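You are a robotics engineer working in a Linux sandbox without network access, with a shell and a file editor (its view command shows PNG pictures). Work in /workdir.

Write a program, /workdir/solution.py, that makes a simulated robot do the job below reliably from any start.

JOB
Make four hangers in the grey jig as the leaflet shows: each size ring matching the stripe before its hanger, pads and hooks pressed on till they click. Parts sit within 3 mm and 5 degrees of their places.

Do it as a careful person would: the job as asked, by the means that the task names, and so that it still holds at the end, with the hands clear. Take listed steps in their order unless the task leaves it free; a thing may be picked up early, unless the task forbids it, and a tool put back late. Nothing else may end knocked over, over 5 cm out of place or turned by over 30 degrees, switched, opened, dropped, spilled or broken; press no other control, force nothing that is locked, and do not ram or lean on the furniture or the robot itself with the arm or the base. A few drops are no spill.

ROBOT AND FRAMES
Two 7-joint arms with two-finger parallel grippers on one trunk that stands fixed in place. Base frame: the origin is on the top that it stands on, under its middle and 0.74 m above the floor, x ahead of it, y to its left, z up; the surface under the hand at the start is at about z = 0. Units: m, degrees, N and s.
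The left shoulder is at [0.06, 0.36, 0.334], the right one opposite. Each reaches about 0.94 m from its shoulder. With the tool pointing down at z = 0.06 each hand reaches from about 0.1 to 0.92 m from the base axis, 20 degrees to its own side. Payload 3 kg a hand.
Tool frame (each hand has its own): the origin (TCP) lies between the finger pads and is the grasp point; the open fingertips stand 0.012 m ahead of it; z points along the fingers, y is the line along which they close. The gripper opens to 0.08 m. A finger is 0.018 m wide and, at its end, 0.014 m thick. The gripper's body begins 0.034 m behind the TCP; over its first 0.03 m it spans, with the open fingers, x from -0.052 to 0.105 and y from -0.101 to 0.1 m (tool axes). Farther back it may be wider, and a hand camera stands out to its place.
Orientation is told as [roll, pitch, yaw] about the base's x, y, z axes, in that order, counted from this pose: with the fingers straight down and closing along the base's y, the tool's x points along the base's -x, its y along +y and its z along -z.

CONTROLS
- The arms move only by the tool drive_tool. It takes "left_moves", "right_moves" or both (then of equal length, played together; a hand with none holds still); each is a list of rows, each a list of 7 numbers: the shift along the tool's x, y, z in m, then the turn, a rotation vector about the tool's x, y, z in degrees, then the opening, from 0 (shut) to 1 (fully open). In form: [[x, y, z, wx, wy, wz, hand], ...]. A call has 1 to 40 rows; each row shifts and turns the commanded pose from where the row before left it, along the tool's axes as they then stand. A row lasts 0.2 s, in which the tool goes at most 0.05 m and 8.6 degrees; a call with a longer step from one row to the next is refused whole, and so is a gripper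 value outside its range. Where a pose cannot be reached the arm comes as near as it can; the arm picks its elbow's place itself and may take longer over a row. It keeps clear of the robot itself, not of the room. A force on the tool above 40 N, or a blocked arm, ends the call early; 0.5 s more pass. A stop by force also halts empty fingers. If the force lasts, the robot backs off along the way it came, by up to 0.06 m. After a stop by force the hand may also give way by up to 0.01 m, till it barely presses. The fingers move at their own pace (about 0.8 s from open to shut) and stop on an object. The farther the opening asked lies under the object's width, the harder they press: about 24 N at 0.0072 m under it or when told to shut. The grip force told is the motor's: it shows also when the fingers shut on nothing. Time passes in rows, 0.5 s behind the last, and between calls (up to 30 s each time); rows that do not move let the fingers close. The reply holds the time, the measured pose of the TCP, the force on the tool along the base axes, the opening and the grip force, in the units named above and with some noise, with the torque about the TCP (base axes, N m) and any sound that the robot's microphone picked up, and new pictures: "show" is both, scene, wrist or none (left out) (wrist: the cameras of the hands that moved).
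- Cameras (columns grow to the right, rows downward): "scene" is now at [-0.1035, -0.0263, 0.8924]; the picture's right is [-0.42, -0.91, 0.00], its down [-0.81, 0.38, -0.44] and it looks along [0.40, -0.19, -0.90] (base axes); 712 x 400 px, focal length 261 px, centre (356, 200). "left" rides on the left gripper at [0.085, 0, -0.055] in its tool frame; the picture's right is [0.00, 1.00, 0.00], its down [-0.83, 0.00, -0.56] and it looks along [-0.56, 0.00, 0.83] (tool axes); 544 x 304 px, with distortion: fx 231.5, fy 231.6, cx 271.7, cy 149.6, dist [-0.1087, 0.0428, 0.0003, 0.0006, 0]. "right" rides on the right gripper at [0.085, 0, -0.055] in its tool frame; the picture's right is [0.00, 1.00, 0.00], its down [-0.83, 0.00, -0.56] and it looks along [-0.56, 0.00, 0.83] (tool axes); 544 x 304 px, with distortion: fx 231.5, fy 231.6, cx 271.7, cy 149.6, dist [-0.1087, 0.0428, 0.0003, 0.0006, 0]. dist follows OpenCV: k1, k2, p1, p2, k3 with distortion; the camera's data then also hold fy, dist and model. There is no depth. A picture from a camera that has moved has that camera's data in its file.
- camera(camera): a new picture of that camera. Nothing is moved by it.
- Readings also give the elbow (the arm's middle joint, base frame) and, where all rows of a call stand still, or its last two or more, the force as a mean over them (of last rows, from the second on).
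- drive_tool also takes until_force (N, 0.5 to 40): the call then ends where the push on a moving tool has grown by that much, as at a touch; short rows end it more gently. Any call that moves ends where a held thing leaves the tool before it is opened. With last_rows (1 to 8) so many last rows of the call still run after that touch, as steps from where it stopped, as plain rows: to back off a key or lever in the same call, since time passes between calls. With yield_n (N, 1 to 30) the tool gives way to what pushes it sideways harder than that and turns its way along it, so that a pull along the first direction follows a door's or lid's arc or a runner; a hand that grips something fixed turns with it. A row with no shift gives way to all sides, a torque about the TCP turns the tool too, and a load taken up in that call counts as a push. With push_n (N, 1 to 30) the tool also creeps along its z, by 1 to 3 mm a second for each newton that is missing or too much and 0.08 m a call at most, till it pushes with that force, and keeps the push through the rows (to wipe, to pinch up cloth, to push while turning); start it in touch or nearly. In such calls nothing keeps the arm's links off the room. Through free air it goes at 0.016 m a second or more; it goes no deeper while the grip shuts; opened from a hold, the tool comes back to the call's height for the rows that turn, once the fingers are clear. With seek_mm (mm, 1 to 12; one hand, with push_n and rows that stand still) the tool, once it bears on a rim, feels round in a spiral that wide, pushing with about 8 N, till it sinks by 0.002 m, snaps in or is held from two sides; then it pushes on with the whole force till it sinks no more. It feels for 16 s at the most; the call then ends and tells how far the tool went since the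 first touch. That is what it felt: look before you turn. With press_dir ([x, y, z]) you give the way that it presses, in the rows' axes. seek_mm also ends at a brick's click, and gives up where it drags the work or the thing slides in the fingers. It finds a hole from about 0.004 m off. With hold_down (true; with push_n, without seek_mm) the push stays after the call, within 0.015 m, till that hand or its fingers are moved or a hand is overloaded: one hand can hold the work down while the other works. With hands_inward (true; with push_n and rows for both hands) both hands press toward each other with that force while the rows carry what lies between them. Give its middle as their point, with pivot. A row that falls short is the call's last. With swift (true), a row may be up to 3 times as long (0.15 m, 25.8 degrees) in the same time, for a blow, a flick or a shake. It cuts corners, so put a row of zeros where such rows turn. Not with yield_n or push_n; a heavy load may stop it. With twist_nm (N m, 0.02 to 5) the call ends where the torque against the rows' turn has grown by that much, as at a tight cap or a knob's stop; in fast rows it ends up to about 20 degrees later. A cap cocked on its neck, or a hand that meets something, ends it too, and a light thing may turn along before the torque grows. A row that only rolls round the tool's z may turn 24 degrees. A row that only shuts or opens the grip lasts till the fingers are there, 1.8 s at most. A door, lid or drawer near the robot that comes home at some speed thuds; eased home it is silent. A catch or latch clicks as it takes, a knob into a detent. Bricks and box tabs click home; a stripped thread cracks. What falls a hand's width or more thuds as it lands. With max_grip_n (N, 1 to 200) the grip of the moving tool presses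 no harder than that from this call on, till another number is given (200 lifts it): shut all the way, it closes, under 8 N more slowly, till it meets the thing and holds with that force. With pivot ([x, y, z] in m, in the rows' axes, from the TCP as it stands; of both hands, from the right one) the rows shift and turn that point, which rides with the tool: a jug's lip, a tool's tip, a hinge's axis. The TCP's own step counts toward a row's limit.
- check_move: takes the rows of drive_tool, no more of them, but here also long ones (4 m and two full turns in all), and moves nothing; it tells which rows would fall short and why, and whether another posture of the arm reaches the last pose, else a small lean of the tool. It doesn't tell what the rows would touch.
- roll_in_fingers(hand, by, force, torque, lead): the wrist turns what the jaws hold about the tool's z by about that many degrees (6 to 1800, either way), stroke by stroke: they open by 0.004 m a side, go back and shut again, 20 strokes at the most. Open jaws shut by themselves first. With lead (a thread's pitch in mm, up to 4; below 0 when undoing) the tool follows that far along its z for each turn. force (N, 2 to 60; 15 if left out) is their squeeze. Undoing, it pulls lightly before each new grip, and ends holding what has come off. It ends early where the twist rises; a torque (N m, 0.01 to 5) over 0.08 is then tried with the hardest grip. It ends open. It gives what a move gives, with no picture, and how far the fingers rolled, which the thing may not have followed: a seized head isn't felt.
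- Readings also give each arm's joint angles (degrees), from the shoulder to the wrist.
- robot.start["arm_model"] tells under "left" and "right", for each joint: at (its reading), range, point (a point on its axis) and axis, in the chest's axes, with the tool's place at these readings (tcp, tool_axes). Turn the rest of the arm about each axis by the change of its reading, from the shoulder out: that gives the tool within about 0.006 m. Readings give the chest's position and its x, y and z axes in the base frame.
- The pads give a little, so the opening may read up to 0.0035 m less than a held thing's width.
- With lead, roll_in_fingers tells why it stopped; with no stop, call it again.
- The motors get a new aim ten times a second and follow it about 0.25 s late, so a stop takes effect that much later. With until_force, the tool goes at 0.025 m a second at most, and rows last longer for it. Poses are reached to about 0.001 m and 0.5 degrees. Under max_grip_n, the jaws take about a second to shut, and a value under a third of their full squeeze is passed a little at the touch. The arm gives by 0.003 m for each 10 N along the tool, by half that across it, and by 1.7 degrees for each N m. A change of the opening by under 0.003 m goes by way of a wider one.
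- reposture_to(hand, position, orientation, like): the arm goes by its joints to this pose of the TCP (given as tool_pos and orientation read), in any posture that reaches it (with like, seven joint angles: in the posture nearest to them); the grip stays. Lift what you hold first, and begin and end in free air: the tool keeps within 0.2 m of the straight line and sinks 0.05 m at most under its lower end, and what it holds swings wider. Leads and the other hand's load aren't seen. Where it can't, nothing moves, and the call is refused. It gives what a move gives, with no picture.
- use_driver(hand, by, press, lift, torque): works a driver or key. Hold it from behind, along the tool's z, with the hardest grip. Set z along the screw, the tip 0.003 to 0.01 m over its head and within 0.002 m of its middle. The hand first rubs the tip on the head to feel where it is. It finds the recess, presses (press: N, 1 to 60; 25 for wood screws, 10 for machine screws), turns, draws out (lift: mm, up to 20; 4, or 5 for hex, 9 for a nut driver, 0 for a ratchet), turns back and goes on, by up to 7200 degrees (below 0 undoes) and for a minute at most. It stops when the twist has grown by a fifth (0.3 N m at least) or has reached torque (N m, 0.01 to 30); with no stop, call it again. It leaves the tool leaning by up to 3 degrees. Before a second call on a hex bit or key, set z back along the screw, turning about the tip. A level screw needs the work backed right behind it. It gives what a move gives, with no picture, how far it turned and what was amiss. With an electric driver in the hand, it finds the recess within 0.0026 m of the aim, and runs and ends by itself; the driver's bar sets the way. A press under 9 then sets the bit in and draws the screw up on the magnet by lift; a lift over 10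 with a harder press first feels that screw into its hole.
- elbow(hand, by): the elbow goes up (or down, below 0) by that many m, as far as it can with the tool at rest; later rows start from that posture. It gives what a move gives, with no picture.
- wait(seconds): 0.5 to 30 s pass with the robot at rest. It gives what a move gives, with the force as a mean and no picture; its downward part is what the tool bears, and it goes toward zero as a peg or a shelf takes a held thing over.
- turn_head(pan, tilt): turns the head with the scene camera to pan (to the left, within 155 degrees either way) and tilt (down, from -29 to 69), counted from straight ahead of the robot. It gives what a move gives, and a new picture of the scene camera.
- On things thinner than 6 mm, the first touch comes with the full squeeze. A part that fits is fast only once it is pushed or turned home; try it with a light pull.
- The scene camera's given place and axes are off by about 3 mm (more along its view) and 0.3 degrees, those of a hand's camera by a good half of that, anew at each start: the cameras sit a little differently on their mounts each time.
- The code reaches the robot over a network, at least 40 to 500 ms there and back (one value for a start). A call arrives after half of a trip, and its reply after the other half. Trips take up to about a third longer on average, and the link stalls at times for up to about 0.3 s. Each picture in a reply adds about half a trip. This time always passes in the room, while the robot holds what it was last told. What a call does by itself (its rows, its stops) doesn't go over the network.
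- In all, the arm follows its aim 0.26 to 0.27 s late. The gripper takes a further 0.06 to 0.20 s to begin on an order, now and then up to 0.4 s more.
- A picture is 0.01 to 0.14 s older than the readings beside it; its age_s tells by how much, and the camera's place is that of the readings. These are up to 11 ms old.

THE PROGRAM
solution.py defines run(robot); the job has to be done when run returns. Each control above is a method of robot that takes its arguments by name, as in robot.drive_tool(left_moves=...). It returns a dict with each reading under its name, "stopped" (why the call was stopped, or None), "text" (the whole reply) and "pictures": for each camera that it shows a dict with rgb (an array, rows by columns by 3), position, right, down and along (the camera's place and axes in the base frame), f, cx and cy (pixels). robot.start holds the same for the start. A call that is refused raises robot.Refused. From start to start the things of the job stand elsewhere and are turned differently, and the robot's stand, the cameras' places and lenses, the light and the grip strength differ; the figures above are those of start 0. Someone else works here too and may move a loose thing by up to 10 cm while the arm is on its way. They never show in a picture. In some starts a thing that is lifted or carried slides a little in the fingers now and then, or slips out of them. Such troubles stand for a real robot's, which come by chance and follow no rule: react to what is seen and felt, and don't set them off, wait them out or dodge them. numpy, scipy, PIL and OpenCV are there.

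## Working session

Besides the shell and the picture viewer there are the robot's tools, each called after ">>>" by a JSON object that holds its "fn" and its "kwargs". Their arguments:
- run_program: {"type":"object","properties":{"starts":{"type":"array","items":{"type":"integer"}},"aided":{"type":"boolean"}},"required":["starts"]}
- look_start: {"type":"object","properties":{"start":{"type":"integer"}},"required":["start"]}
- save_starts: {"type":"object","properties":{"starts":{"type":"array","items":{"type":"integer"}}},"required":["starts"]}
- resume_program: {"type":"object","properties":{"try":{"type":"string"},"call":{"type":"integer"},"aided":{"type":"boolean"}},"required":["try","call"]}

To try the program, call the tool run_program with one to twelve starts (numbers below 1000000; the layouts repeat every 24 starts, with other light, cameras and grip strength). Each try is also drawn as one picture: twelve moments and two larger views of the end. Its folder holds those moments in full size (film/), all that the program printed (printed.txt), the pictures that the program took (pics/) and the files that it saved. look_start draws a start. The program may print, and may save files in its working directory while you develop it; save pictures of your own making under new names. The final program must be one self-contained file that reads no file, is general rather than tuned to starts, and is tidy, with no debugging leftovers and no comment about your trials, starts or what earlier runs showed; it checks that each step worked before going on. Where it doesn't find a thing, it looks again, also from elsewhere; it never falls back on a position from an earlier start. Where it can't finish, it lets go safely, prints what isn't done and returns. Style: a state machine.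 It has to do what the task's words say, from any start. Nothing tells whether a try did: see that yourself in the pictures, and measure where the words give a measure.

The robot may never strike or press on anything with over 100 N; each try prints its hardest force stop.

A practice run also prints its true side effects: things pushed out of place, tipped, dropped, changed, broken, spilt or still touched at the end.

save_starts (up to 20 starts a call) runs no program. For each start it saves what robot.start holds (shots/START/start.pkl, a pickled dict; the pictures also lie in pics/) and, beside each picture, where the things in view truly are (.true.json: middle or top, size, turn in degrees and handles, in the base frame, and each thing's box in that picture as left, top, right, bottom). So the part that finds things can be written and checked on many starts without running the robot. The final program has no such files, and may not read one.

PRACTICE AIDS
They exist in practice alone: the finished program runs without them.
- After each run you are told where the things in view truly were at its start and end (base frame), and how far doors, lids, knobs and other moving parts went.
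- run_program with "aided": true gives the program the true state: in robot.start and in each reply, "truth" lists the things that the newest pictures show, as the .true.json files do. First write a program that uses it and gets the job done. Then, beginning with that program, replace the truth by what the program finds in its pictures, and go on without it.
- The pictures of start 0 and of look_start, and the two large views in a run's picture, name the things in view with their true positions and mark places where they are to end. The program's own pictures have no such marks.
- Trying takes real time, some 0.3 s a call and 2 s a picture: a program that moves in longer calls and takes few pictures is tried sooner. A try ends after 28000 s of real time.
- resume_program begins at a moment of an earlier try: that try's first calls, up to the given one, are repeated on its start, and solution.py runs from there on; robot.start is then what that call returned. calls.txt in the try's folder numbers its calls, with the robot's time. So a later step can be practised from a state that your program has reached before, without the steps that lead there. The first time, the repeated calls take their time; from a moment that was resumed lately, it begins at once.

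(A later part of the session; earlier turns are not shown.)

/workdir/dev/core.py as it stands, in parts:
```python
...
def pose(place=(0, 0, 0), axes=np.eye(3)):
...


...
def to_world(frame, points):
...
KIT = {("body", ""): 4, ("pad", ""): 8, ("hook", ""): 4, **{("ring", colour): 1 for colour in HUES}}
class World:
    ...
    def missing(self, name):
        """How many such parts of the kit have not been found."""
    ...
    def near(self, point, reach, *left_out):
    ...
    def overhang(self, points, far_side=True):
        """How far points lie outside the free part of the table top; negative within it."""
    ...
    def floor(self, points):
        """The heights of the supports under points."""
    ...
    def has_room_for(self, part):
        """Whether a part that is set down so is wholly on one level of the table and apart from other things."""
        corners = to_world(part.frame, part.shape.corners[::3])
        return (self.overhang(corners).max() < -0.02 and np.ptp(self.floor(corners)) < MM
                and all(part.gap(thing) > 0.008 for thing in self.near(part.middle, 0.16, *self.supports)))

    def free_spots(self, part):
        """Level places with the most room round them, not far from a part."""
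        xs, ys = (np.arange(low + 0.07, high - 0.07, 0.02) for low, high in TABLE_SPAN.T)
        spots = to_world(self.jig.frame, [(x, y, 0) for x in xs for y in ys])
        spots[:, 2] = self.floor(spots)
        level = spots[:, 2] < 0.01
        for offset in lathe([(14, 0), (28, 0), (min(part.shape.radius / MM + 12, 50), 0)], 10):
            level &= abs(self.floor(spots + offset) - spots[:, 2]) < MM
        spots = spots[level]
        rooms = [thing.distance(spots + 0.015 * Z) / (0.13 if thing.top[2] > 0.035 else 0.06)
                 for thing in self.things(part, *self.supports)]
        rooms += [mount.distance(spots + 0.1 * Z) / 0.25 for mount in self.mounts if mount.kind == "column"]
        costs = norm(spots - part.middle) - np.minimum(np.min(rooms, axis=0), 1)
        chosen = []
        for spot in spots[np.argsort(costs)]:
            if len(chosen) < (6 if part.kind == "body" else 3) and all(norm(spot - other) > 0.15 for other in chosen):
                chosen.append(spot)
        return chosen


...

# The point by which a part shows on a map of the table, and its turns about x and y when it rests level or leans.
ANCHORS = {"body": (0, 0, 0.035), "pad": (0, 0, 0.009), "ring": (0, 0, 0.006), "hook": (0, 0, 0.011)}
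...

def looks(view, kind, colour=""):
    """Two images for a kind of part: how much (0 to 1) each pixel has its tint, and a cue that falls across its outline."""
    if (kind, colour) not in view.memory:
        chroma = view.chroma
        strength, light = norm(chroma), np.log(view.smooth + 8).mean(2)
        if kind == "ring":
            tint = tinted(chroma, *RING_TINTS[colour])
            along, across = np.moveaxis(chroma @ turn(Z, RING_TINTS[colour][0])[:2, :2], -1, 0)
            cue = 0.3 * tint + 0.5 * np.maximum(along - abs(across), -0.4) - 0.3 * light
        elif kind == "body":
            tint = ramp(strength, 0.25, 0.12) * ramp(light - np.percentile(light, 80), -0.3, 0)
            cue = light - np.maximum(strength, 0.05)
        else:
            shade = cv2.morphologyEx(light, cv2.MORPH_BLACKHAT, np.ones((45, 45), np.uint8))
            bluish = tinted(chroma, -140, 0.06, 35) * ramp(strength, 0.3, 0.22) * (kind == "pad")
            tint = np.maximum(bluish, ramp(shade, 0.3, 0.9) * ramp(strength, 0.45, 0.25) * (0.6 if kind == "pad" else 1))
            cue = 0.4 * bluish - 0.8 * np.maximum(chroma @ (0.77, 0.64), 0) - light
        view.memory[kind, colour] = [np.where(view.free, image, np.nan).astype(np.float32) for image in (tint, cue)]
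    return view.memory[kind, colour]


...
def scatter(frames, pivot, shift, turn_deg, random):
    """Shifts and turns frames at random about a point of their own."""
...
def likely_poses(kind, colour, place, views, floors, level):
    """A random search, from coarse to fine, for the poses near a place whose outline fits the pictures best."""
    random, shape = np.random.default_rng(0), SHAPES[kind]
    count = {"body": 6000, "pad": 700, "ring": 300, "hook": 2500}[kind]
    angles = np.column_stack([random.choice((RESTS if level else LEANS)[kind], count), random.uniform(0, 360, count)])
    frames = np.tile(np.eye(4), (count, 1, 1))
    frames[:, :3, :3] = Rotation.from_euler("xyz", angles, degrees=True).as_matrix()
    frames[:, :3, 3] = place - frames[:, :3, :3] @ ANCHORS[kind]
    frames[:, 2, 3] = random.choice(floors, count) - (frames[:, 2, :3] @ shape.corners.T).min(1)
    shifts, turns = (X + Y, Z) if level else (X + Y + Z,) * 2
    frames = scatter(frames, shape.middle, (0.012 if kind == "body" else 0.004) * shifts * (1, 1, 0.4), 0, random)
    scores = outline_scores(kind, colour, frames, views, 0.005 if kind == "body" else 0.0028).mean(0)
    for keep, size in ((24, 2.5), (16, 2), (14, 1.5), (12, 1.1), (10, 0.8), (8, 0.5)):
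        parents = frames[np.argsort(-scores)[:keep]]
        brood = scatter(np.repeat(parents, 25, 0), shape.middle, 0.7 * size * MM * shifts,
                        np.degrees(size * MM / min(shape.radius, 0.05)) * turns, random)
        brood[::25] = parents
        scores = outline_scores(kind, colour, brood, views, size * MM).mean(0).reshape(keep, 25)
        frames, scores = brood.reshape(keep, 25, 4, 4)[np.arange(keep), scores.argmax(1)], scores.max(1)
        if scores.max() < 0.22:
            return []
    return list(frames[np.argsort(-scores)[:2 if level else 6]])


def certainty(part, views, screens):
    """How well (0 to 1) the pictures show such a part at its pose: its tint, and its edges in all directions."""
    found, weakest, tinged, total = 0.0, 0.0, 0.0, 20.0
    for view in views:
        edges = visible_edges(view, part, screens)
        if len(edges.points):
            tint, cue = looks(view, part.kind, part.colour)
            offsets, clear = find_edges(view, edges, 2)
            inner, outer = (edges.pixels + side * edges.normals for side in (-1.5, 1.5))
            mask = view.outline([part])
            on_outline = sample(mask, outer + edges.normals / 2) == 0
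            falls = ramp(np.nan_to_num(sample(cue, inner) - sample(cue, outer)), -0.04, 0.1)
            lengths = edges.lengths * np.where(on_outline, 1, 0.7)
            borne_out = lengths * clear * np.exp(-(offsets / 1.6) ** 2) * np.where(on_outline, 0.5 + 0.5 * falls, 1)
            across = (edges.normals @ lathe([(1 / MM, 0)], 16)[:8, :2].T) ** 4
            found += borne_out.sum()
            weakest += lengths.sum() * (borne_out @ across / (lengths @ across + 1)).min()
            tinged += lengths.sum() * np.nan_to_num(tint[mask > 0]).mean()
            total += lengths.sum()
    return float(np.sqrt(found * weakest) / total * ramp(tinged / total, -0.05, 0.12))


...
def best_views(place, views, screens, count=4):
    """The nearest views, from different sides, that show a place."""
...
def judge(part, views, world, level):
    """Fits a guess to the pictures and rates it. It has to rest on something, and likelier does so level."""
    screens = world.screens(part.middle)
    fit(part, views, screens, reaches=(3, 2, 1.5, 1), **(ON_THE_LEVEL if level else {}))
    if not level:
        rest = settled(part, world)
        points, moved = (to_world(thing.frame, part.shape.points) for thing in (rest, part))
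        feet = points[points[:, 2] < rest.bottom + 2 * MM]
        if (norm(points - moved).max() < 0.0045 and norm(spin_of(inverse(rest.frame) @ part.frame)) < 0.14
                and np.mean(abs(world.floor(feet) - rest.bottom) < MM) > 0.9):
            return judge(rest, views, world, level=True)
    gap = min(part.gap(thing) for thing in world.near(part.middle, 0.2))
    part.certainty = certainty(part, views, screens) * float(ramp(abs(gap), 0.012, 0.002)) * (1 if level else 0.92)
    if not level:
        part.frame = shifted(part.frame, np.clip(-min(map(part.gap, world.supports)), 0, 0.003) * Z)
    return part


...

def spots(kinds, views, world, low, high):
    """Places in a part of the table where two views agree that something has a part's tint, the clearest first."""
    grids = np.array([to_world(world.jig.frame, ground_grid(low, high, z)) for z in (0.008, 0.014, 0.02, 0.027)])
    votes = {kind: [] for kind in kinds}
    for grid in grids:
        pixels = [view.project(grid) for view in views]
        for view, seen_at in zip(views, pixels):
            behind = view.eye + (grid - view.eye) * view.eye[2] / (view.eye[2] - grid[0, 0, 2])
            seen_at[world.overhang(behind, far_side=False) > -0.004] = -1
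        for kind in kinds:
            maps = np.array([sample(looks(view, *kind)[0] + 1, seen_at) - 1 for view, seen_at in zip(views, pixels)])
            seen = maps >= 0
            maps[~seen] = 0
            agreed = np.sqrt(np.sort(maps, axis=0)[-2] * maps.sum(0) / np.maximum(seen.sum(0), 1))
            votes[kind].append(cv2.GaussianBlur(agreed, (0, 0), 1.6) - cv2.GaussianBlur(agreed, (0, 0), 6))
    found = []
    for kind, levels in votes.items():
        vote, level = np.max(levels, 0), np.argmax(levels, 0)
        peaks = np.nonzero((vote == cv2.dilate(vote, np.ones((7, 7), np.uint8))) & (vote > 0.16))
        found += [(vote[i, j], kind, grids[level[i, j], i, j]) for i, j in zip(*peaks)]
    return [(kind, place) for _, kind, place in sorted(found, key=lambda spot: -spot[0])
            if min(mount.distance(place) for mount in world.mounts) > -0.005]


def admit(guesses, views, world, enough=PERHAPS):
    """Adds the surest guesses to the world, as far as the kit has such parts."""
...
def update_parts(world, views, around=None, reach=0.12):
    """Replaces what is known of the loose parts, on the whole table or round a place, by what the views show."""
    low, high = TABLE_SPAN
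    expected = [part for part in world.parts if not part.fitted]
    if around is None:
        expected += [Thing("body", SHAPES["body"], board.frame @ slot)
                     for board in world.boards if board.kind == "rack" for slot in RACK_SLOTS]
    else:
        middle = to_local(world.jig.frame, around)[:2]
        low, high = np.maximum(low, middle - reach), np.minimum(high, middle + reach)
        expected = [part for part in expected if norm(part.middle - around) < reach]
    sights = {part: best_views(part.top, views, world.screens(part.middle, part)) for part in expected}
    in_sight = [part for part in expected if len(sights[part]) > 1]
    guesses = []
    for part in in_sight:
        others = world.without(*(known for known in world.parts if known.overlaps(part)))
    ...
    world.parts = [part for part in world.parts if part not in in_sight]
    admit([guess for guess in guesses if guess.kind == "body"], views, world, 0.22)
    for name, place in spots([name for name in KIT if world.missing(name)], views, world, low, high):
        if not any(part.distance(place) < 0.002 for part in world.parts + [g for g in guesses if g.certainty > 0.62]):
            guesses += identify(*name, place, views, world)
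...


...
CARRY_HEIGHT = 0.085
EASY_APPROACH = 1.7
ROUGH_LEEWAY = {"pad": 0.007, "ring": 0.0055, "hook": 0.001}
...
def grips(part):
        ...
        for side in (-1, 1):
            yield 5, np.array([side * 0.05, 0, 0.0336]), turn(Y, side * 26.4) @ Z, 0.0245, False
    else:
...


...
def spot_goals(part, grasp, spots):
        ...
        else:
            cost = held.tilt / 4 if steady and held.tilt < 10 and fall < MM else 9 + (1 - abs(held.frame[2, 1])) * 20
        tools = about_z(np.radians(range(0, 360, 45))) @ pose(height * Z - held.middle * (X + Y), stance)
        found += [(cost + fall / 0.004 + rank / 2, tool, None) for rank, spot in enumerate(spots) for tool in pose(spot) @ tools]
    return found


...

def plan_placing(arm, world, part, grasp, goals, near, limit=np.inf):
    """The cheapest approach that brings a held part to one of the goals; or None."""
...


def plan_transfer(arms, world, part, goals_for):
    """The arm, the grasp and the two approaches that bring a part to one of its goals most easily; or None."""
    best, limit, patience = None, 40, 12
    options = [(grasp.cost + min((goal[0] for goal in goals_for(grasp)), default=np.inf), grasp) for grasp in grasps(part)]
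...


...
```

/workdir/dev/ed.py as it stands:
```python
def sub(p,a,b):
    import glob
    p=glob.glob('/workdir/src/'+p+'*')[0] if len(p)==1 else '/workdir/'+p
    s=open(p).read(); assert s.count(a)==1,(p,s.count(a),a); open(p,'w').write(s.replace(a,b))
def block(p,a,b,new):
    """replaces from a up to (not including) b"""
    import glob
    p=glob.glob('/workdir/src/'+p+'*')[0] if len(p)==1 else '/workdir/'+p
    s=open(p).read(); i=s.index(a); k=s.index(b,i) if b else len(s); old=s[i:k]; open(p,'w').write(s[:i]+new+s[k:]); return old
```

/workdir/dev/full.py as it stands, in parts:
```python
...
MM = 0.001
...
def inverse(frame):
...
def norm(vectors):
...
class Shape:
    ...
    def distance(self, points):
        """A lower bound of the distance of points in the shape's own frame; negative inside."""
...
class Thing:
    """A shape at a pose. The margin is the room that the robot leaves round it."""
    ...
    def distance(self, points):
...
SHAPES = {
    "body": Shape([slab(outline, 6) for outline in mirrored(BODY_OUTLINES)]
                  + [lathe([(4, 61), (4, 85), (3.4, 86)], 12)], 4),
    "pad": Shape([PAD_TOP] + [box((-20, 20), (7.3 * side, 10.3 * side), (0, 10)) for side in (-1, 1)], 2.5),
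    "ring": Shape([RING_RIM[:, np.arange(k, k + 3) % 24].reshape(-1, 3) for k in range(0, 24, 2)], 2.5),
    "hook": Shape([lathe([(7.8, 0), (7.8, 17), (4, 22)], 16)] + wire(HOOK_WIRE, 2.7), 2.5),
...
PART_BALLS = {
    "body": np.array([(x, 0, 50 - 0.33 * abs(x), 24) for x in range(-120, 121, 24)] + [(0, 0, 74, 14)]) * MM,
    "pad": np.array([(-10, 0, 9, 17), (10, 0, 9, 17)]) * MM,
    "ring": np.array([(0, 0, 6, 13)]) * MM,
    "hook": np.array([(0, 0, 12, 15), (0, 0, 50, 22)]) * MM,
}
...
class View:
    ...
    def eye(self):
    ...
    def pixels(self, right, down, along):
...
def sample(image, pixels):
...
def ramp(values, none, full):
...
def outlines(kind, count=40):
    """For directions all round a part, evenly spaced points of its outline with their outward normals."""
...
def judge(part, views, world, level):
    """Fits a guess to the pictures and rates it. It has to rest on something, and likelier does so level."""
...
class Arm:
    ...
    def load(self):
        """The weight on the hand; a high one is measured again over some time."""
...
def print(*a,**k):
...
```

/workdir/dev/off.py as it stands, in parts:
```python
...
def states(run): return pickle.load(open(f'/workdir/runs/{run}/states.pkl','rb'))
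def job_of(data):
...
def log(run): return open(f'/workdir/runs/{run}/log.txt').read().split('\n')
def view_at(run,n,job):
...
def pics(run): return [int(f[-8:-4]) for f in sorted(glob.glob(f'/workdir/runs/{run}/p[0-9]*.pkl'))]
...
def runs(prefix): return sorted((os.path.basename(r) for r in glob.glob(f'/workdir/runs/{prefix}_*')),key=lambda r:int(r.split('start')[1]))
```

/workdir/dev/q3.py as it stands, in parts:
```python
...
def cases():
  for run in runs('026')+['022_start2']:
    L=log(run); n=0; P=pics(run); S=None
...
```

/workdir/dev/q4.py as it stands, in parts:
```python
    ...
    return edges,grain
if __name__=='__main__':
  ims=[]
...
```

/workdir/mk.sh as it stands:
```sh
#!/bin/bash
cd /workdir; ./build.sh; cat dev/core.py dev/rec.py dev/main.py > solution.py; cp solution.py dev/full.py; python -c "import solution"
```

View /workdir/v/a.png

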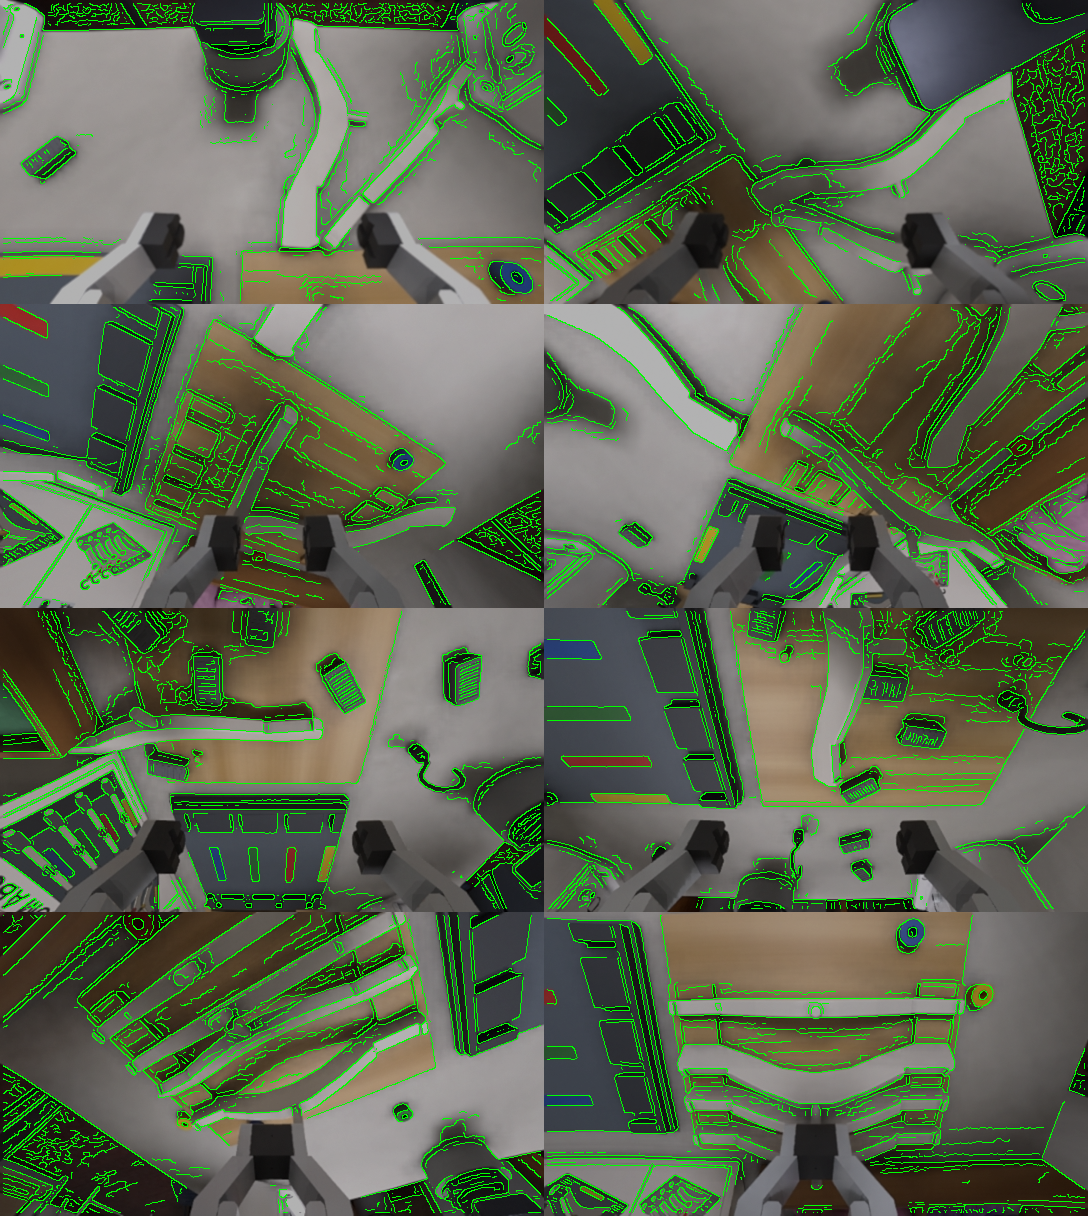

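```bash
cd /workdir/dev && export OMP_NUM_THREADS=1 OPENBLAS_NUM_THREADS=1 && cat > q5.py <<'E'
from off import *
C=[];seen=set()
for run in runs('026')+['022_start2']:
    S=states(run); P=pics(run)
    for (k,name,d),(n,_,_) in zip(S,S[1:]):
        if name!='inspect': continue
        j=job_of(d)
        if j.part.kind!='body': continue
        ps=[p for p in P if k<p<=n]
        if len(ps)<3: continue
        V=[view_at(run,p,j) for p in ps]
        T={tuple(np.round(t['centre'],3)):t['tilt'] for v in V for t in v.d['truth'] if t['name'].endswith('body')}
        U={}
        for c,t in T.items():
            if not any(norm(np.subtract(c,u))<.004 for u in U): U[c]=t
        tg=[c for c,t in U.items() if t>=3 and norm(j.part.middle-c)<.13 and (run,tuple(np.round(c,2))) not in seen]
        if tg:
            seen|={(run,tuple(np.round(c,2))) for c in tg}; C.append((run,k,d,ps,tg,U))
pickle.dump(C,open('bodycases.pkl','wb')); print(len(C))
E
python q5.py; cat > q6.py <<'E'
from off import *
import full
def edge_nearness(view, reach):
    """For eight directions, how near (within a reach in px) each pixel lies to such an edge, more than is usual there."""
    if reach not in view.memory:
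        logs = np.log(cv2.GaussianBlur(view.rgb, (0, 0), 1.0) + 30)
        dx, dy = (cv2.Sobel(logs, -1, *order) for order in ((1, 0), (0, 1)))
        edges = cv2.Canny(np.int16(1000 * dx), np.int16(1000 * dy), LO, HI, L2gradient=True) * view.free
        across = np.arctan2(2 * (dx * dy).sum(2), (dx * dx - dy * dy).sum(2))
        distances = [cv2.distanceTransform(np.uint8((edges == 0) | (np.cos(across - k * np.pi / 4) < 0.85)), cv2.DIST_L2, 3) for k in range(8)]
        maps = [np.exp(-(distance / reach) ** 2) for distance in distances]
        view.memory[reach] = np.vstack([(near - BG * cv2.blur(near, (61, 61))) * view.free for near in maps]).astype(np.float32)
    return view.memory[reach]
def white(view):
    if 'w' not in view.memory:
        strength, light = norm(view.chroma), np.log(view.smooth + 8).mean(2)
        view.memory['w']=ramp(strength, 0.45, 0.25) * ramp(light - np.percentile(light, 80), -1.4, -0.7)
    return view.memory['w']
def body_scores(frames, views, gap, stride=1):
    directions, tables = outlines("body",48)
    total=0
    for view in views:
        seen = (inverse(view.frame) @ frames).astype(np.float32)
        table = tables[(-np.einsum('ni,nij->nj',seen[:, :3, 3],seen[:, :3, :3]) @ np.float32(directions.T)).argmax(1)][:,:,::stride]
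        points = np.concatenate([table[:, 0], table[:, 0] - np.float32(0.006) * table[:, 1]], axis=1)
        on, inner = np.split(view.pixels(*np.moveaxis(seen[:, :3, :3] @ points.transpose(0, 2, 1) + seen[:, :3, 3:], 1, 0)), 2, axis=1)
        d = on-inner
        k = np.round(np.arctan2(d[...,1],d[...,0])*np.float32(8/np.pi))%8
        H=len(view.rgb); on[...,1]=np.clip(on[...,1],0,H-1)+k*H
        total=total+(sample(edge_nearness(view,gap),on)*(W0+(1-W0)*sample(white(view),inner))).mean(1)
    return total/len(views)
def body_poses(place, views, world, reach=.13, N=200000):
    random, shape = np.random.default_rng(SEED), SHAPES['body']
    hull=shape.corners[ConvexHull(shape.corners).vertices]
    F=[];Sc=[]
    for _ in range(N//10000):
        count=10000
        angles=np.column_stack([random.uniform(-125,125,count),random.normal(0,5,count),random.uniform(0,180,count)])
        frames = np.tile(np.eye(4), (count, 1, 1))
        frames[:, :3, :3] = Rotation.from_euler("xyz", angles, degrees=True).as_matrix()
        frames[:, :3, 3] = place+random.uniform(-reach,reach,(count,3)) - frames[:, :3, :3] @ shape.middle
        frames[:, 2, 3] = random.uniform(0,.02,count) - (frames[:, 2, :3] @ hull.T).min(1)
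        s=body_scores(frames,views,9,2); o=np.argsort(-s)[:100]; F.append(frames[o]); Sc.append(s[o])
    frames=np.vstack(F); scores=np.hstack(Sc)
    known=[p for p in world.parts if p.kind=='body']
    pts=PART_BALLS['body'][:,:3]-(0,0,.005)
    for keep,size in((1200,8),(600,6),(300,5),(150,4),(80,3),(60,2.5),(40,2),(30,1.5)):
        P=np.einsum('nij,kj->nki',frames[:,:3,:3],pts)+frames[:,None,:3,3]
        for b in known: scores=scores-(b.distance(P)<.002).mean(1)*.3
        order=np.argsort(-scores); 
        cells=np.round(np.hstack([P[:,-1],P[:,0]+P[:,10],abs(P[:,0]-P[:,10])])/.02)[order]
        order=order[np.sort(np.unique(cells,axis=0,return_index=True)[1])]
        parents=frames[order[:keep]]; keep=len(parents)
        brood=np.repeat(parents,30,0)
        turns=Rotation.from_rotvec(random.normal(size=(len(brood),3))*size*MM*.6/np.array([.04,.1,.1])).as_matrix()
        D=np.tile(np.eye(4),(len(brood),1,1)); D[:,:3,:3]=turns; D[:,:3,3]=(np.eye(3)-turns)@(0,0,.03)+random.normal(size=(len(brood),3))*size*MM*.5
        brood=brood@D; brood[::30]=parents
        scores=body_scores(brood,views,size).reshape(keep,30)
        frames, scores = brood.reshape(keep, 30, 4, 4)[np.arange(keep), scores.argmax(1)], scores.max(1)
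    o=np.argsort(-scores)[:8]
    return frames[o],scores[o]
LO,HI,BG,W0,SEED=100,250,.7,.2,0
if __name__=='__main__':
  for a in sys.argv[1:]: exec(a)
  ok=tot=0
  for run,k,d,ps,tg,U in pickle.load(open('bodycases.pkl','rb')):
    j=job_of(d); V=[view_at(run,p,j) for p in ps]; w=j.world
    w.parts=[p for p in w.parts if p.kind!='body' or any(norm(p.middle-c)<.005 for c in U if c not in tg)]
    t=time.process_time(); out=[]
    F,Sc=body_poses(j.part.middle,V,w); t1=time.process_time()-t
    G=[judge(Thing('body',SHAPES['body'],f),V,w,False) for f in F]
    for c in tg:
        g=[(round(p.certainty,2),i) for i,p in enumerate(G) if norm(p.middle-c)<.004]; tot+=1; ok+=bool(g)
        out.append(f't{U[c]} '+(f'{max(g)[0]}#{min(i for _,i in g)}' if g else 'MISS'))
    print(run[2:],k,*out,'| false',round(max([p.certainty for p in G if not any(norm(p.middle-c)<.004 for c in U)],default=0),2),f's{Sc[0]:.2f} {t1:.0f}+{time.process_time()-t-t1:.0f}s',flush=True)
  print(ok,tot)
E
python q6.py
```

```text
23
6_start2 152 t106 0.68#0 | false 0 s0.54 3+0s
6_start2 183 t99 0.59#0 | false 0.34 s0.49 4+1s
6_start2 307 t12 0.39#0 | false 0.1 s0.36 4+1s
6_start2 356 t83 0.71#0 | false 0 s0.51 3+0s
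6_start4 123 t65 0.65#0 | false 0.3 s0.46 3+0s
6_start5 124 t92 0.64#0 | false 0.38 s0.35 4+1s
6_start5 208 t90 0.69#0 | false 0.28 s0.53 4+1s
6_start6 112 t90 0.72#0 | false 0.32 s0.33 4+1s
6_start7 63 t44 0.0#0 | false 0 s0.51 5+1s
6_start7 227 t90 0.62#0 t63 0.0#2 | false 0.0 s0.46 4+1s
6_start7 291 t97 0.63#0 | false 0 s0.44 3+0s
6_start7 317 t90 0.65#0 | false 0.38 s0.49 4+1s
6_start7 354 t3 0.51#0 | false 0.19 s0.50 4+0s
6_start7 428 t3 0.53#0 | false 0.24 s0.40 4+1s
6_start20 65 t19 0.0#0 | false 0.0 s0.45 4+1s
6_start20 269 t90 0.7#0 | false 0 s0.46 3+0s
6_start20 300 t113 0.63#0 | false 0 s0.45 4+1s
6_start21 102 t122 0.66#0 | false 0.0 s0.48 4+1s
2_start2 61 t38 0.57#0 t11 0.54#5 | false 0.31 s0.54 4+1s
2_start2 159 t85 0.42#0 t109 MISS | false 0.27 s0.54 5+1s
2_start2 239 t90 0.66#0 | false 0.43 s0.44 4+0s
2_start2 266 t4 0.0#0 | false 0.21 s0.41 4+0s
2_start2 274 t90 0.51#0 | false 0.41 s0.37 4+0s
25 26
```

```bash
cd /workdir/dev && export OMP_NUM_THREADS=1 OPENBLAS_NUM_THREADS=1 && python - <<'E'
from ed import *
block('i','# The point by which a part shows','def looks(','''# The point by which a small part shows on a map of the table, and its turns about x and y when it rests level or leans.
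ANCHORS = {"pad": (0, 0, 0.009), "ring": (0, 0, 0.006), "hook": (0, 0, 0.011)}
REST_TILTS = {"body": (0, 90, -90), "pad": (0, 0, 0, 90, -90, 180), "ring": (0, 180), "hook": (0, 96, -96)}
RESTS = {kind: [(tilt, 0) for tilt in tilts] for kind, tilts in REST_TILTS.items()}
LEANS = {"pad": [(0, 0), (0, 20), (22, 0), (45, 0), (0, 90)],
         "ring": [(20, 0), (35, 0), (60, 0), (90, 0)],
         "hook": [(side * tilt, twist) for side in (-1, 1) for tilt in (118, 103, 87, 75, 62, 48, 33, 15)
                  for twist in (0, 0, -20, 20, -42, 42, -65, 65)]}


''')
sub('i','''            tint = ramp(strength, 0.25, 0.12) * ramp(light - np.percentile(light, 80), -0.3, 0)''','''            tint = ramp(strength, 0.45, 0.25) * ramp(light - np.percentile(light, 80), -1.4, -0.7)''')
sub('i','''{"body": 6000, "pad": 700, "ring": 300, "hook": 2500}[kind]''','''{"pad": 700, "ring": 300, "hook": 2500 if level else 12000}[kind]''')
sub('i','''(0.012 if kind == "body" else 0.004) * shifts''','0.004 * shifts')
sub('i','''views, 0.005 if kind == "body" else 0.0028)''','views, 0.0028)')
sub('i','''def certainty(part''','''def edge_nearness(view, reach):
    """How near (within a reach in px) each pixel is to an edge, more than is usual round it; stacked for 8 directions."""
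    if reach not in view.memory:
        logs = np.log(cv2.GaussianBlur(view.rgb, (0, 0), 1) + 30)
        dx, dy = cv2.Sobel(logs, -1, 1, 0), cv2.Sobel(logs, -1, 0, 1)
        plain = cv2.Canny(np.int16(1000 * dx), np.int16(1000 * dy), 100, 250, L2gradient=True) * view.free == 0
        doubled = np.arctan2(2 * (dx * dy).sum(2), (dx * dx - dy * dy).sum(2))
        distances = (cv2.distanceTransform(np.uint8(plain | (np.cos(doubled - k * np.pi / 4) < 0.85)), cv2.DIST_L2, 3)
                     for k in range(8))
        maps = (np.exp(-(distance / reach) ** 2) for distance in distances)
        view.memory[reach] = np.int16(1000 * np.vstack([(near - 0.7 * cv2.blur(near, (61, 61))) * view.free for near in maps]))
    return view.memory[reach]


def body_scores(frames, views, reach, count):
    """For many poses of a body, how well its outline runs along edges with something pale on their inner side."""
    directions, tables = outlines("body", count)
    scores = 0
    for view in views:
        seen, height = (inverse(view.frame) @ frames).astype(np.float32), len(view.rgb)
        table = tables[(np.einsum("ni,nij->nj", seen[:, :3, 3], seen[:, :3, :3]) @ np.float32(directions.T)).argmin(1)]
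        points = np.concatenate([table[:, 0], table[:, 0] - 0.006 * table[:, 1]], axis=1)
        pixels = view.pixels(*np.moveaxis(seen[:, :3, :3] @ points.transpose(0, 2, 1) + seen[:, :3, 3:], 1, 0))
        rim, inner = np.split(pixels, 2, axis=1)
        direction = np.round(np.arctan2(*(rim - inner).T[::-1]).T * 8 / np.pi) % 8
        rim[..., 1] = np.clip(rim[..., 1], 0, height - 1) + direction * height
        pale = np.nan_to_num(sample(looks(view, "body")[0], inner))
        scores += (sample(edge_nearness(view, reach), rim) * (0.2 + 0.8 * pale)).mean(1)
    return scores / len(views) / 1000


def likely_bodies(place, reach, views, known):
    """A random search, from coarse to fine, for the poses of a body that may have fallen anywhere round a place."""
    random, shape = np.random.default_rng(0), SHAPES["body"]
    frames = []
    for _ in range(20):
        angles = random.uniform((-125, 0, 0), (125, 0, 180), (10000, 3)) + random.normal(size=(10000, 3)) * 5 * Y
        batch = np.tile(np.eye(4), (10000, 1, 1))
        batch[:, :3, :3] = Rotation.from_euler("xyz", angles, degrees=True).as_matrix()
        batch[:, :3, 3] = place + random.uniform(-reach, reach, (10000, 3)) - batch[:, :3, :3] @ shape.middle
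        batch[:, 2, 3] = random.uniform(0, 0.02, 10000) - (batch[:, 2, :3] @ shape.corners.T).min(1)
        frames.extend(batch[np.argsort(-body_scores(batch, views, 9, 24))[:100]])
    frames = np.array(frames)
    scores = body_scores(frames, views, 9, 48)
    for keep, size in ((1200, 8), (600, 6), (300, 5), (150, 4), (80, 3), (60, 3), (40, 2), (30, 2)):
        marks = (frames[:, :3, :3] @ (PART_BALLS["body"][:, :3] - 0.005 * Z).T + frames[:, :3, 3:]).transpose(0, 2, 1)
        order = np.argsort(0.3 * sum((body.distance(marks) < 0.002).mean(1) for body in known) - scores)
        cells = np.hstack([marks[:, -1], marks[:, 0] + marks[:, -2], abs(marks[:, 0] - marks[:, -2])])[order] // 0.02
        parents = frames[order[np.sort(np.unique(cells, axis=0, return_index=True)[1])][:keep]]
        changes = scatter(np.tile(np.eye(4), (30 * len(parents), 1, 1)), 0.03 * Z, size * MM / 2,
                          size * np.array([0.86, 0.34, 0.34]), random)
        changes[::30] = np.eye(4)
        brood = np.repeat(parents, 30, 0) @ changes
        scores = body_scores(brood, views, size, 48).reshape(-1, 30)
        frames, scores = brood[30 * np.arange(len(parents)) + scores.argmax(1)], scores.max(1)
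    return list(frames[np.argsort(-scores)[:10]])


def certainty(part''')
sub('i','''    gap = min(part.gap(thing) for thing in world.near(part.middle, 0.2))
''','''    roughly_known = (world.room + world.mounts) * (part.kind == "body")
    gap = min(max(part.gap(thing), 0 if thing in roughly_known else -1) for thing in world.near(part.middle, 0.2))
''')
sub('i','''def spots(kinds''','''def stray_bodies(views, world, low, high):
    """The bodies that fit the pictures best in a part of the table, apart from those that are known."""
    known = [part for part in world.parts if part.kind == "body"]
    middles = [np.linspace(a, b, 2 * round((b - a) / 0.21) + 1)[1::2] for a, b in zip(low, high)]
    parts = []
    for place in to_world(world.jig.frame, [(x, y, 0.03) for x, y in itertools.product(*middles)]):
        sights = best_views(place, views, [])
        if len(sights) > 1:
            parts += [judge(Thing("body", SHAPES["body"], frame), sights, world, level=False)
                      for frame in likely_bodies(place, 0.13, sights, known)]
    return [part for part in parts if part.certainty > 0.35]


def spots(kinds''')
sub('i','''    admit([guess for guess in guesses if guess.kind == "body"], views, world, 0.22)
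    for name, place in spots([name for name in KIT if world.missing(name)], views, world, low, high):''','''    bodies = [guess for guess in guesses if guess.kind == "body"]
    admit(bodies, views, world, 0.22 if around is None else 0.42)
    if world.missing(("body", "")):
        admit(bodies + stray_bodies(views, world, low, high), views, world, 0.22)
    for name, place in spots([name for name in KIT if name[0] in ANCHORS and world.missing(name)], views, world, low, high):''')
sub('i','''np.linspace(a, b, 2 * round((b - a) / 0.21) + 1)''','''np.linspace(a, b, 2 * int((b - a) / 0.245) + 3)''')
E
cd .. && ./mk.sh && cd dev && cat > q7.py <<'E'
from off import *
ok=tot=0
for run,k,d,ps,tg,U in pickle.load(open('bodycases.pkl','rb')):
    j=job_of(d); V=[view_at(run,p,j) for p in ps]; w=j.world; t=time.process_time(); old=list(w.parts)
    for m in range(2,len(V)+1): update_parts(w,V[:m],j.part.middle)
    G=[p for p in w.parts if p.kind=='body']; out=[]
    for c in tg:
        g=[round(p.certainty,2) for p in G if norm(p.middle-c)<.004]; tot+=1; ok+=bool(g); out.append(f't{U[c]} {g or "MISS"}')
    print(run[2:],k,*out,'| false',[(round(p.certainty,2),round(p.tilt)) for p in G if p not in old and not any(norm(p.middle-c)<.004 for c in U)],f'{time.process_time()-t:.0f}s',flush=True)
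print(ok,tot)
E
python q7.py
```

```text
6_start2 152 t106 [0.67] | false [] 0s
6_start2 183 t99 [0.59] | false [] 4s
6_start2 307 t12 [0.53] | false [] 6s
6_start2 356 t83 [0.71] | false [] 6s
6_start4 123 t65 [0.65] | false [] 3s
6_start5 124 t92 [0.63] | false [] 3s
6_start5 208 t90 [0.69] | false [] 3s
6_start6 112 t90 [0.74] | false [] 3s
6_start7 63 t44 [0.59] | false [] 8s
6_start7 227 t90 [0.62] t63 [0.61] | false [] 6s
6_start7 291 t97 [0.62] | false [] 7s
6_start7 317 t90 [0.65] | false [] 7s
6_start7 354 t3 [0.51] | false [] 18s
6_start7 428 t3 [0.54] | false [] 16s
6_start20 65 t19 [0.59] | false [] 8s
6_start20 269 t90 [0.7] | false [] 6s
6_start20 300 t113 [0.64] | false [] 17s
6_start21 102 t122 [0.66] | false [] 8s
2_start2 61 t38 [0.57] t11 [0.54] | false [] 4s
2_start2 159 t85 [0.42] t109 MISS | false [(0.39, 109)] 11s
2_start2 239 t90 [0.66] | false [] 0s
2_start2 266 t4 MISS | false [] 10s
2_start2 274 t90 [0.51] | false [] 10s
24 26
```

```bash
cd /workdir/dev && export OMP_NUM_THREADS=1 OPENBLAS_NUM_THREADS=1 && for a in "2 160 167" "2 178 183" "7 249 255" "20 358 363" "20 373 378"; do set -- $a; echo "== $1"; python lg.py 026_start$1 $(($2-4)) $3 d | grep -v check | cut -c1-140; done
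```

```text
== 2
158# inspect > plan body[0.364 0.246 0.029] yaw-50 tilt106 c0.67 TRUE d[ 1.2 -0.4 -0.7] yaw-51 tilt106
158# plan > pick body[0.364 0.246 0.029] yaw-50 tilt106 c0.67 left w24 open40 roughFalse lean[26,0] -> STAGE [ 0.121 -0.111 0.024]
160 drive l {'max_grip_n': 200} 283.3 [0.3312,0.2824,0.12] [-10.9,23.6,-25.8] [0.8,0.0,0.7] 0.0405
162 drive l 286.3 [0.3311,0.2831,0.0782] [-10.9,23.6,-26.3] [0.2,0.0,0.8] 0.0405
164 drive l 289.0 [0.3293,0.2767,0.0428] [-11.5,23.6,-26.5] [-0.2,-0.1,0.3] 0.0405
165 drive l {'max_grip_n': 200} 290.1 [0.3293,0.2766,0.0428] [-11.5,23.5,-26.1] [-0.9,-0.7,0.2] 0.0277
166 drive l {'max_grip_n': 200} 291.1 [0.3293,0.2766,0.0428] [-11.5,23.5,-26.1] [0.4,0.6,-0.1] 0.0407
166# TROUBLE pick the fingers did not close on the body as planned body[0.364 0.246 0.029] yaw-50 tilt106 c0.67 TRUE d[ 1.2 -0.4 -0.7] yaw-5
167 drive l 292.7 [0.3325,0.2823,0.1194] [-11.0,23.6,-25.9] [0.4,0.0,1.0] 0.0407
== 2
176 drive l {'max_grip_n': 200} 313.3 [0.3316,0.2821,0.12] [10.6,-23.8,153.9] [0.3,0.6,-0.2] 0.0407
178 drive l 316.2 [0.3316,0.2821,0.0785] [10.6,-23.8,153.9] [0.8,-0.2,-1.0] 0.0407
180 drive l 318.8 [0.33,0.2762,0.0434] [10.8,-23.4,154.0] [1.0,-1.1,0.0] 0.0407
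181 drive l {'max_grip_n': 200} 319.8 [0.33,0.2762,0.0433] [10.8,-23.4,154.0] [0.2,0.0,0.4] 0.0276
182 drive l {'max_grip_n': 200} 320.8 [0.33,0.2762,0.0433] [10.8,-23.4,154.0] [0.5,0.3,0.1] 0.0407
182# TROUBLE pick the fingers did not close on the body as planned body[0.364 0.247 0.029] yaw-51 tilt105 c0.68 TRUE d[ 1. -0.5 -1.4] yaw-51
183 drive l 322.4 [0.3309,0.2827,0.1197] [10.8,-23.3,154.0] [0.8,0.4,0.8] 0.0407
== 7
246# inspect > plan body[ 0.367 -0.035 0.027] yaw-179 tilt90 c0.65 TRUE d[-0.4 1.1 -0.3] yaw-179 tilt90
246# plan > pick body[ 0.367 -0.035 0.027] yaw-179 tilt90 c0.65 right w24 open40 roughFalse lean[3,50] -> STAGE [0.322 0.373 0.093]
248 drive r {'max_grip_n': 200} 523.6 [0.42,-0.0465,0.1115] [2.7,0.0,-25.5] [-0.6,0.0,-0.2] 0.0401
250 drive r 526.7 [0.42,-0.0481,0.069] [2.7,0.0,-25.6] [-0.5,-0.2,-0.7] 0.0401
252 drive r 529.7 [0.4201,-0.0453,0.0342] [2.6,0.0,-25.0] [-0.4,0.2,-0.3] 0.0401
253 drive r {'max_grip_n': 200} 531.0 [0.4201,-0.0452,0.0345] [2.6,0.0,-25.0] [0.6,0.0,0.0] 0.0271
254 drive r {'max_grip_n': 200} 532.4 [0.4201,-0.0453,0.0345] [2.6,0.0,-25.0] [0.1,0.7,0.8] 0.041
254# TROUBLE pick the fingers did not close on the body as planned body[ 0.367 -0.035 0.027] yaw-179 tilt90 c0.65 TRUE d[-0.4 1.1 -0.3] yaw-
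255 drive r 534.1 [0.4209,-0.0468,0.1107] [2.6,0.0,-25.5] [0.2,0.3,0.0] 0.041
== 20
354# inspect > plan body[ 0.378 -0.048 0.023] yaw3 tilt112 c0.60 TRUE d[ 1. -0. -0.6] yaw-177 tilt113
354# plan > pick body[ 0.378 -0.048 0.023] yaw3 tilt112 c0.60 right w24 open34 roughFalse lean[21,0] -> STAGE [0.122 0.111 0.015]
356 drive r {'max_grip_n': 200} 786.3 [0.4327,-0.0449,0.1134] [17.3,11.5,156.5] [0.0,-0.4,-0.2] 0.0331
358 drive r 789.8 [0.4318,-0.0442,0.0664] [17.3,11.5,156.5] [0.2,-0.2,0.1] 0.0331
360 drive r 792.8 [0.4283,-0.0543,0.0325] [17.3,11.5,156.5] [0.8,0.2,0.2] 0.0331
361 drive r {'max_grip_n': 200} 794.0 [0.4282,-0.0543,0.0323] [17.6,11.1,156.5] [-1.0,-1.4,0.1] 0.0276
362 drive r {'max_grip_n': 200} 795.1 [0.4283,-0.0544,0.0323] [17.6,11.1,156.5] [0.2,0.0,-0.1] 0.0335
362# TROUBLE pick the fingers did not close on the body as planned body[ 0.378 -0.048 0.023] yaw3 tilt112 c0.60 TRUE d[ 1. -0. -0.6] yaw-177
363 drive r 796.8 [0.432,-0.0442,0.113] [17.3,11.5,156.5] [0.1,-0.7,0.5] 0.0335
== 20
369# inspect > plan body[ 0.379 -0.048 0.023] yaw3 tilt113 c0.61 TRUE d[ 0.1 0.8 -1.1] yaw-177 tilt112
369# plan > pick body[ 0.379 -0.048 0.023] yaw3 tilt113 c0.61 right w24 open40 roughFalse lean[21,0] -> STAGE [0.122 0.111 0.016]
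371 drive r {'max_grip_n': 200} 827.3 [0.433,-0.0449,0.1134] [-17.6,-11.4,-23.4] [-0.6,1.0,-0.3] 0.0405
373 drive r 830.9 [0.4331,-0.0445,0.0655] [-17.6,-11.4,-23.4] [-0.4,-0.2,1.1] 0.0405
375 drive r 833.9 [0.4283,-0.0535,0.032] [-17.6,-11.4,-23.4] [-0.5,0.2,-0.1] 0.0405
376 drive r {'max_grip_n': 200} 835.3 [0.4283,-0.0535,0.032] [-17.5,-11.4,-23.5] [0.3,0.4,-0.3] 0.028
377 drive r {'max_grip_n': 200} 836.6 [0.4283,-0.0536,0.0319] [-17.5,-11.4,-23.5] [-0.2,0.2,0.3] 0.0408
377# TROUBLE pick the fingers did not close on the body as planned body[ 0.379 -0.048 0.023] yaw3 tilt113 c0.61 TRUE d[ 0.1 0.8 -1.1] yaw-17
378 drive r 838.3 [0.433,-0.0453,0.1123] [-17.5,-11.4,-23.4] [-0.5,0.4,0.4] 0.0408
```

```bash
cd /workdir/dev && export OMP_NUM_THREADS=1 OPENBLAS_NUM_THREADS=1 && python - <<'E'
from ed import *
sub('n','0.0245, False','0.0283, False')
sub('n','''        else:
            cost = held.tilt / 4 if steady and held.tilt < 10 and fall < MM else 9 + (1 - abs(held.frame[2, 1])) * 20
''','''        elif steady and held.tilt < 10 and fall < MM:
            cost = held.tilt / 4
        else:
            cost = 9 + (1 - abs(held.frame[2, 1])) * (200 if part.kind == "body" else 20)
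''')
sub('n','''        found += [(cost + fall / 0.004 + rank / 2, tool, None) for rank, spot in enumerate(spots) for tool in pose(spot) @ tools]
''','''        found += [(cost + fall / 0.004 + 1.5 * rank / len(spots), tool, None)
                  for rank, spot in enumerate(spots) for tool in pose(spot) @ tools]
''')
sub('n','near, limit=np.inf)','near, limit=DEAREST)')
sub('n','None, 40, 12','None, DEAREST, 12')
sub('n','EASY_APPROACH = 1.7','EASY_APPROACH, DEAREST = 1.7, 40')
sub('f','''        corners = to_world(part.frame, part.shape.corners[::3])
        return (self.overhang(corners).max() < -0.02 and np.ptp(self.floor(corners)) < MM''','''        points = to_world(part.frame, part.shape.points[::5])
        return (self.overhang(points).max() < -0.02 and np.ptp(self.floor(points)) < MM''')
sub('f','''        chosen = []
        for spot in spots[np.argsort(costs)]:
            if len(chosen) < (6 if part.kind == "body" else 3) and all(norm(spot - other) > 0.15 for other in chosen):''','''        chosen = []
        count, apart = (30, 0.05) if part.kind == "body" else (3, 0.15)
        for spot in spots[np.argsort(costs)]:
            if len(chosen) < count and all(norm(spot - other) > apart for other in chosen):''')
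E
cd .. && ./mk.sh && cd dev && python q2.py | grep -v '^ \[\|^\[\[' | cut -c1-120; python lg.py 026_start6 143 149 | cut -c1-150 | head -20; python lg.py 026_start4 205 999 | tail -8
```

```text
026_start0 60 jig [ 0.335 -0.16   0.011] boards [('rack', array([0.344, 0.145])), ('board', array([ 0.33 , -0.466]))]
8.1 [0.14  0.13  0.043] 0.00011459347208369784 [  2.  11.  76. 149. 159. -30.   6.] None None [0.036] [0.039] [-35.3 -62
8.2 [0.14  0.13  0.043] 0.00011459347208369784 [ 140.   11.  -76.  149. -158.  -30.  -45.] None None [0.042] [0.039] [-3
none
026_start2 60 jig [ 0.335 -0.159  0.011] boards [('rack', array([0.344, 0.146])), ('board', array([ 0.33 , -0.464]))]
none
026_start4 59 jig [ 0.335 -0.16   0.011] boards [('rack', array([0.344, 0.145])), ('board', array([ 0.33 , -0.465]))]
none
143 repos r 324.3 [0.4513,0.3496,0.2723] [-22.9,10.3,168.8] [0.4,0.1,0.3] 0.0066 off0 [42,43,26,77,-29,41,-94]
144 repos r 327.7 [0.3397,0.4033,0.0909] [0.0,24.9,-90.3] [0.7,-0.4,-0.2] 0.0066 off1 [48,62,29,74,-27,28,-190]
145# check_hold > None body[0.34 0.436 0.097] yaw-0 tilt101 c0.68 TRUE d[ 0.1 -1.3 -2.6] yaw0 tilt103
145# TROUBLE carry the right arm cannot reach down body[0.34 0.436 0.097] yaw-0 tilt101 c0.68 TRUE d[ 0.1 -1.3 -2.6] yaw0 tilt103
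146# check_hold > None body[0.339 0.437 0.095] yaw-0 tilt101 c0.68 TRUE d[ 0.7 -1.9 -1.2] yaw0 tilt103
146# TROUBLE carry the right arm has no free path body[0.339 0.437 0.095] yaw-0 tilt101 c0.68 TRUE d[ 0.7 -1.9 -1.2] yaw0 tilt103
147# check_hold > None body[0.339 0.436 0.095] yaw1 tilt102 c0.68 TRUE d[ 1.3 -1.5 -0.6] yaw0 tilt103
147# TROUBLE carry the right arm has no free path body[0.339 0.436 0.095] yaw1 tilt102 c0.68 TRUE d[ 1.3 -1.5 -0.6] yaw0 tilt103
148# check_hold > None body[0.339 0.437 0.095] yaw0 tilt102 c0.68 TRUE d[ 1. -1.5 -0.7] yaw0 tilt103
148# TROUBLE carry the right arm has no free path body[0.339 0.437 0.095] yaw0 tilt102 c0.68 TRUE d[ 1. -1.5 -0.7] yaw0 tilt103
149# check_hold > None body[0.339 0.436 0.095] yaw0 tilt102 c0.68 TRUE d[ 1. -1.5 -0.7] yaw0 tilt103
149# TROUBLE carry the right arm has no free path body[0.339 0.436 0.095] yaw0 tilt102 c0.68 TRUE d[ 1. -1.5 -0.7] yaw0 tilt103
220# check_hold > None body[0.323 0.226 0.122] yaw136 tilt66 c0.60 TRUE d[1.2 0.4 0.4] yaw-44 tilt66
220# TROUBLE carry the left arm cannot reach down body[0.323 0.226 0.122] yaw136 tilt66 c0.60 TRUE d[1.2 0.4 0.4] yaw-44 tilt66
221 drive l 441.4 [0.3455,0.2464,0.0575] [6.2,0.1,44.3] [0.5,-0.4,-0.3] 0.0067 26 changed by as much as was asked; the commanded pose now l
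222 drive l {'max_grip_n': 200} 443.2 [0.3455,0.2461,0.0583] [6.2,0.0,44.3] [0.4,0.1,0.3] 0.0166
223 drive l 444.9 [0.3458,0.2459,0.1351] [6.2,0.0,44.3] [0.6,-1.0,-0.3] 0.0166
224 repos l 447.6 [0.2476,0.4006,0.4116] [4.4,2.7,40.9] [-0.2,0.8,0.0] 0.0166 off1 [-8,-68,-1,156,-3,96,32]
225 repos l 449.5 [0.2356,0.4827,0.438] [-0.2,4.1,34.9] [-0.9,0.5,0.2] 0.0166 off0 [-35,-62,0,150,0,96,0]
225# finish > None body[0.323 0.226 0.122] yaw136 tilt66 c0.60
```

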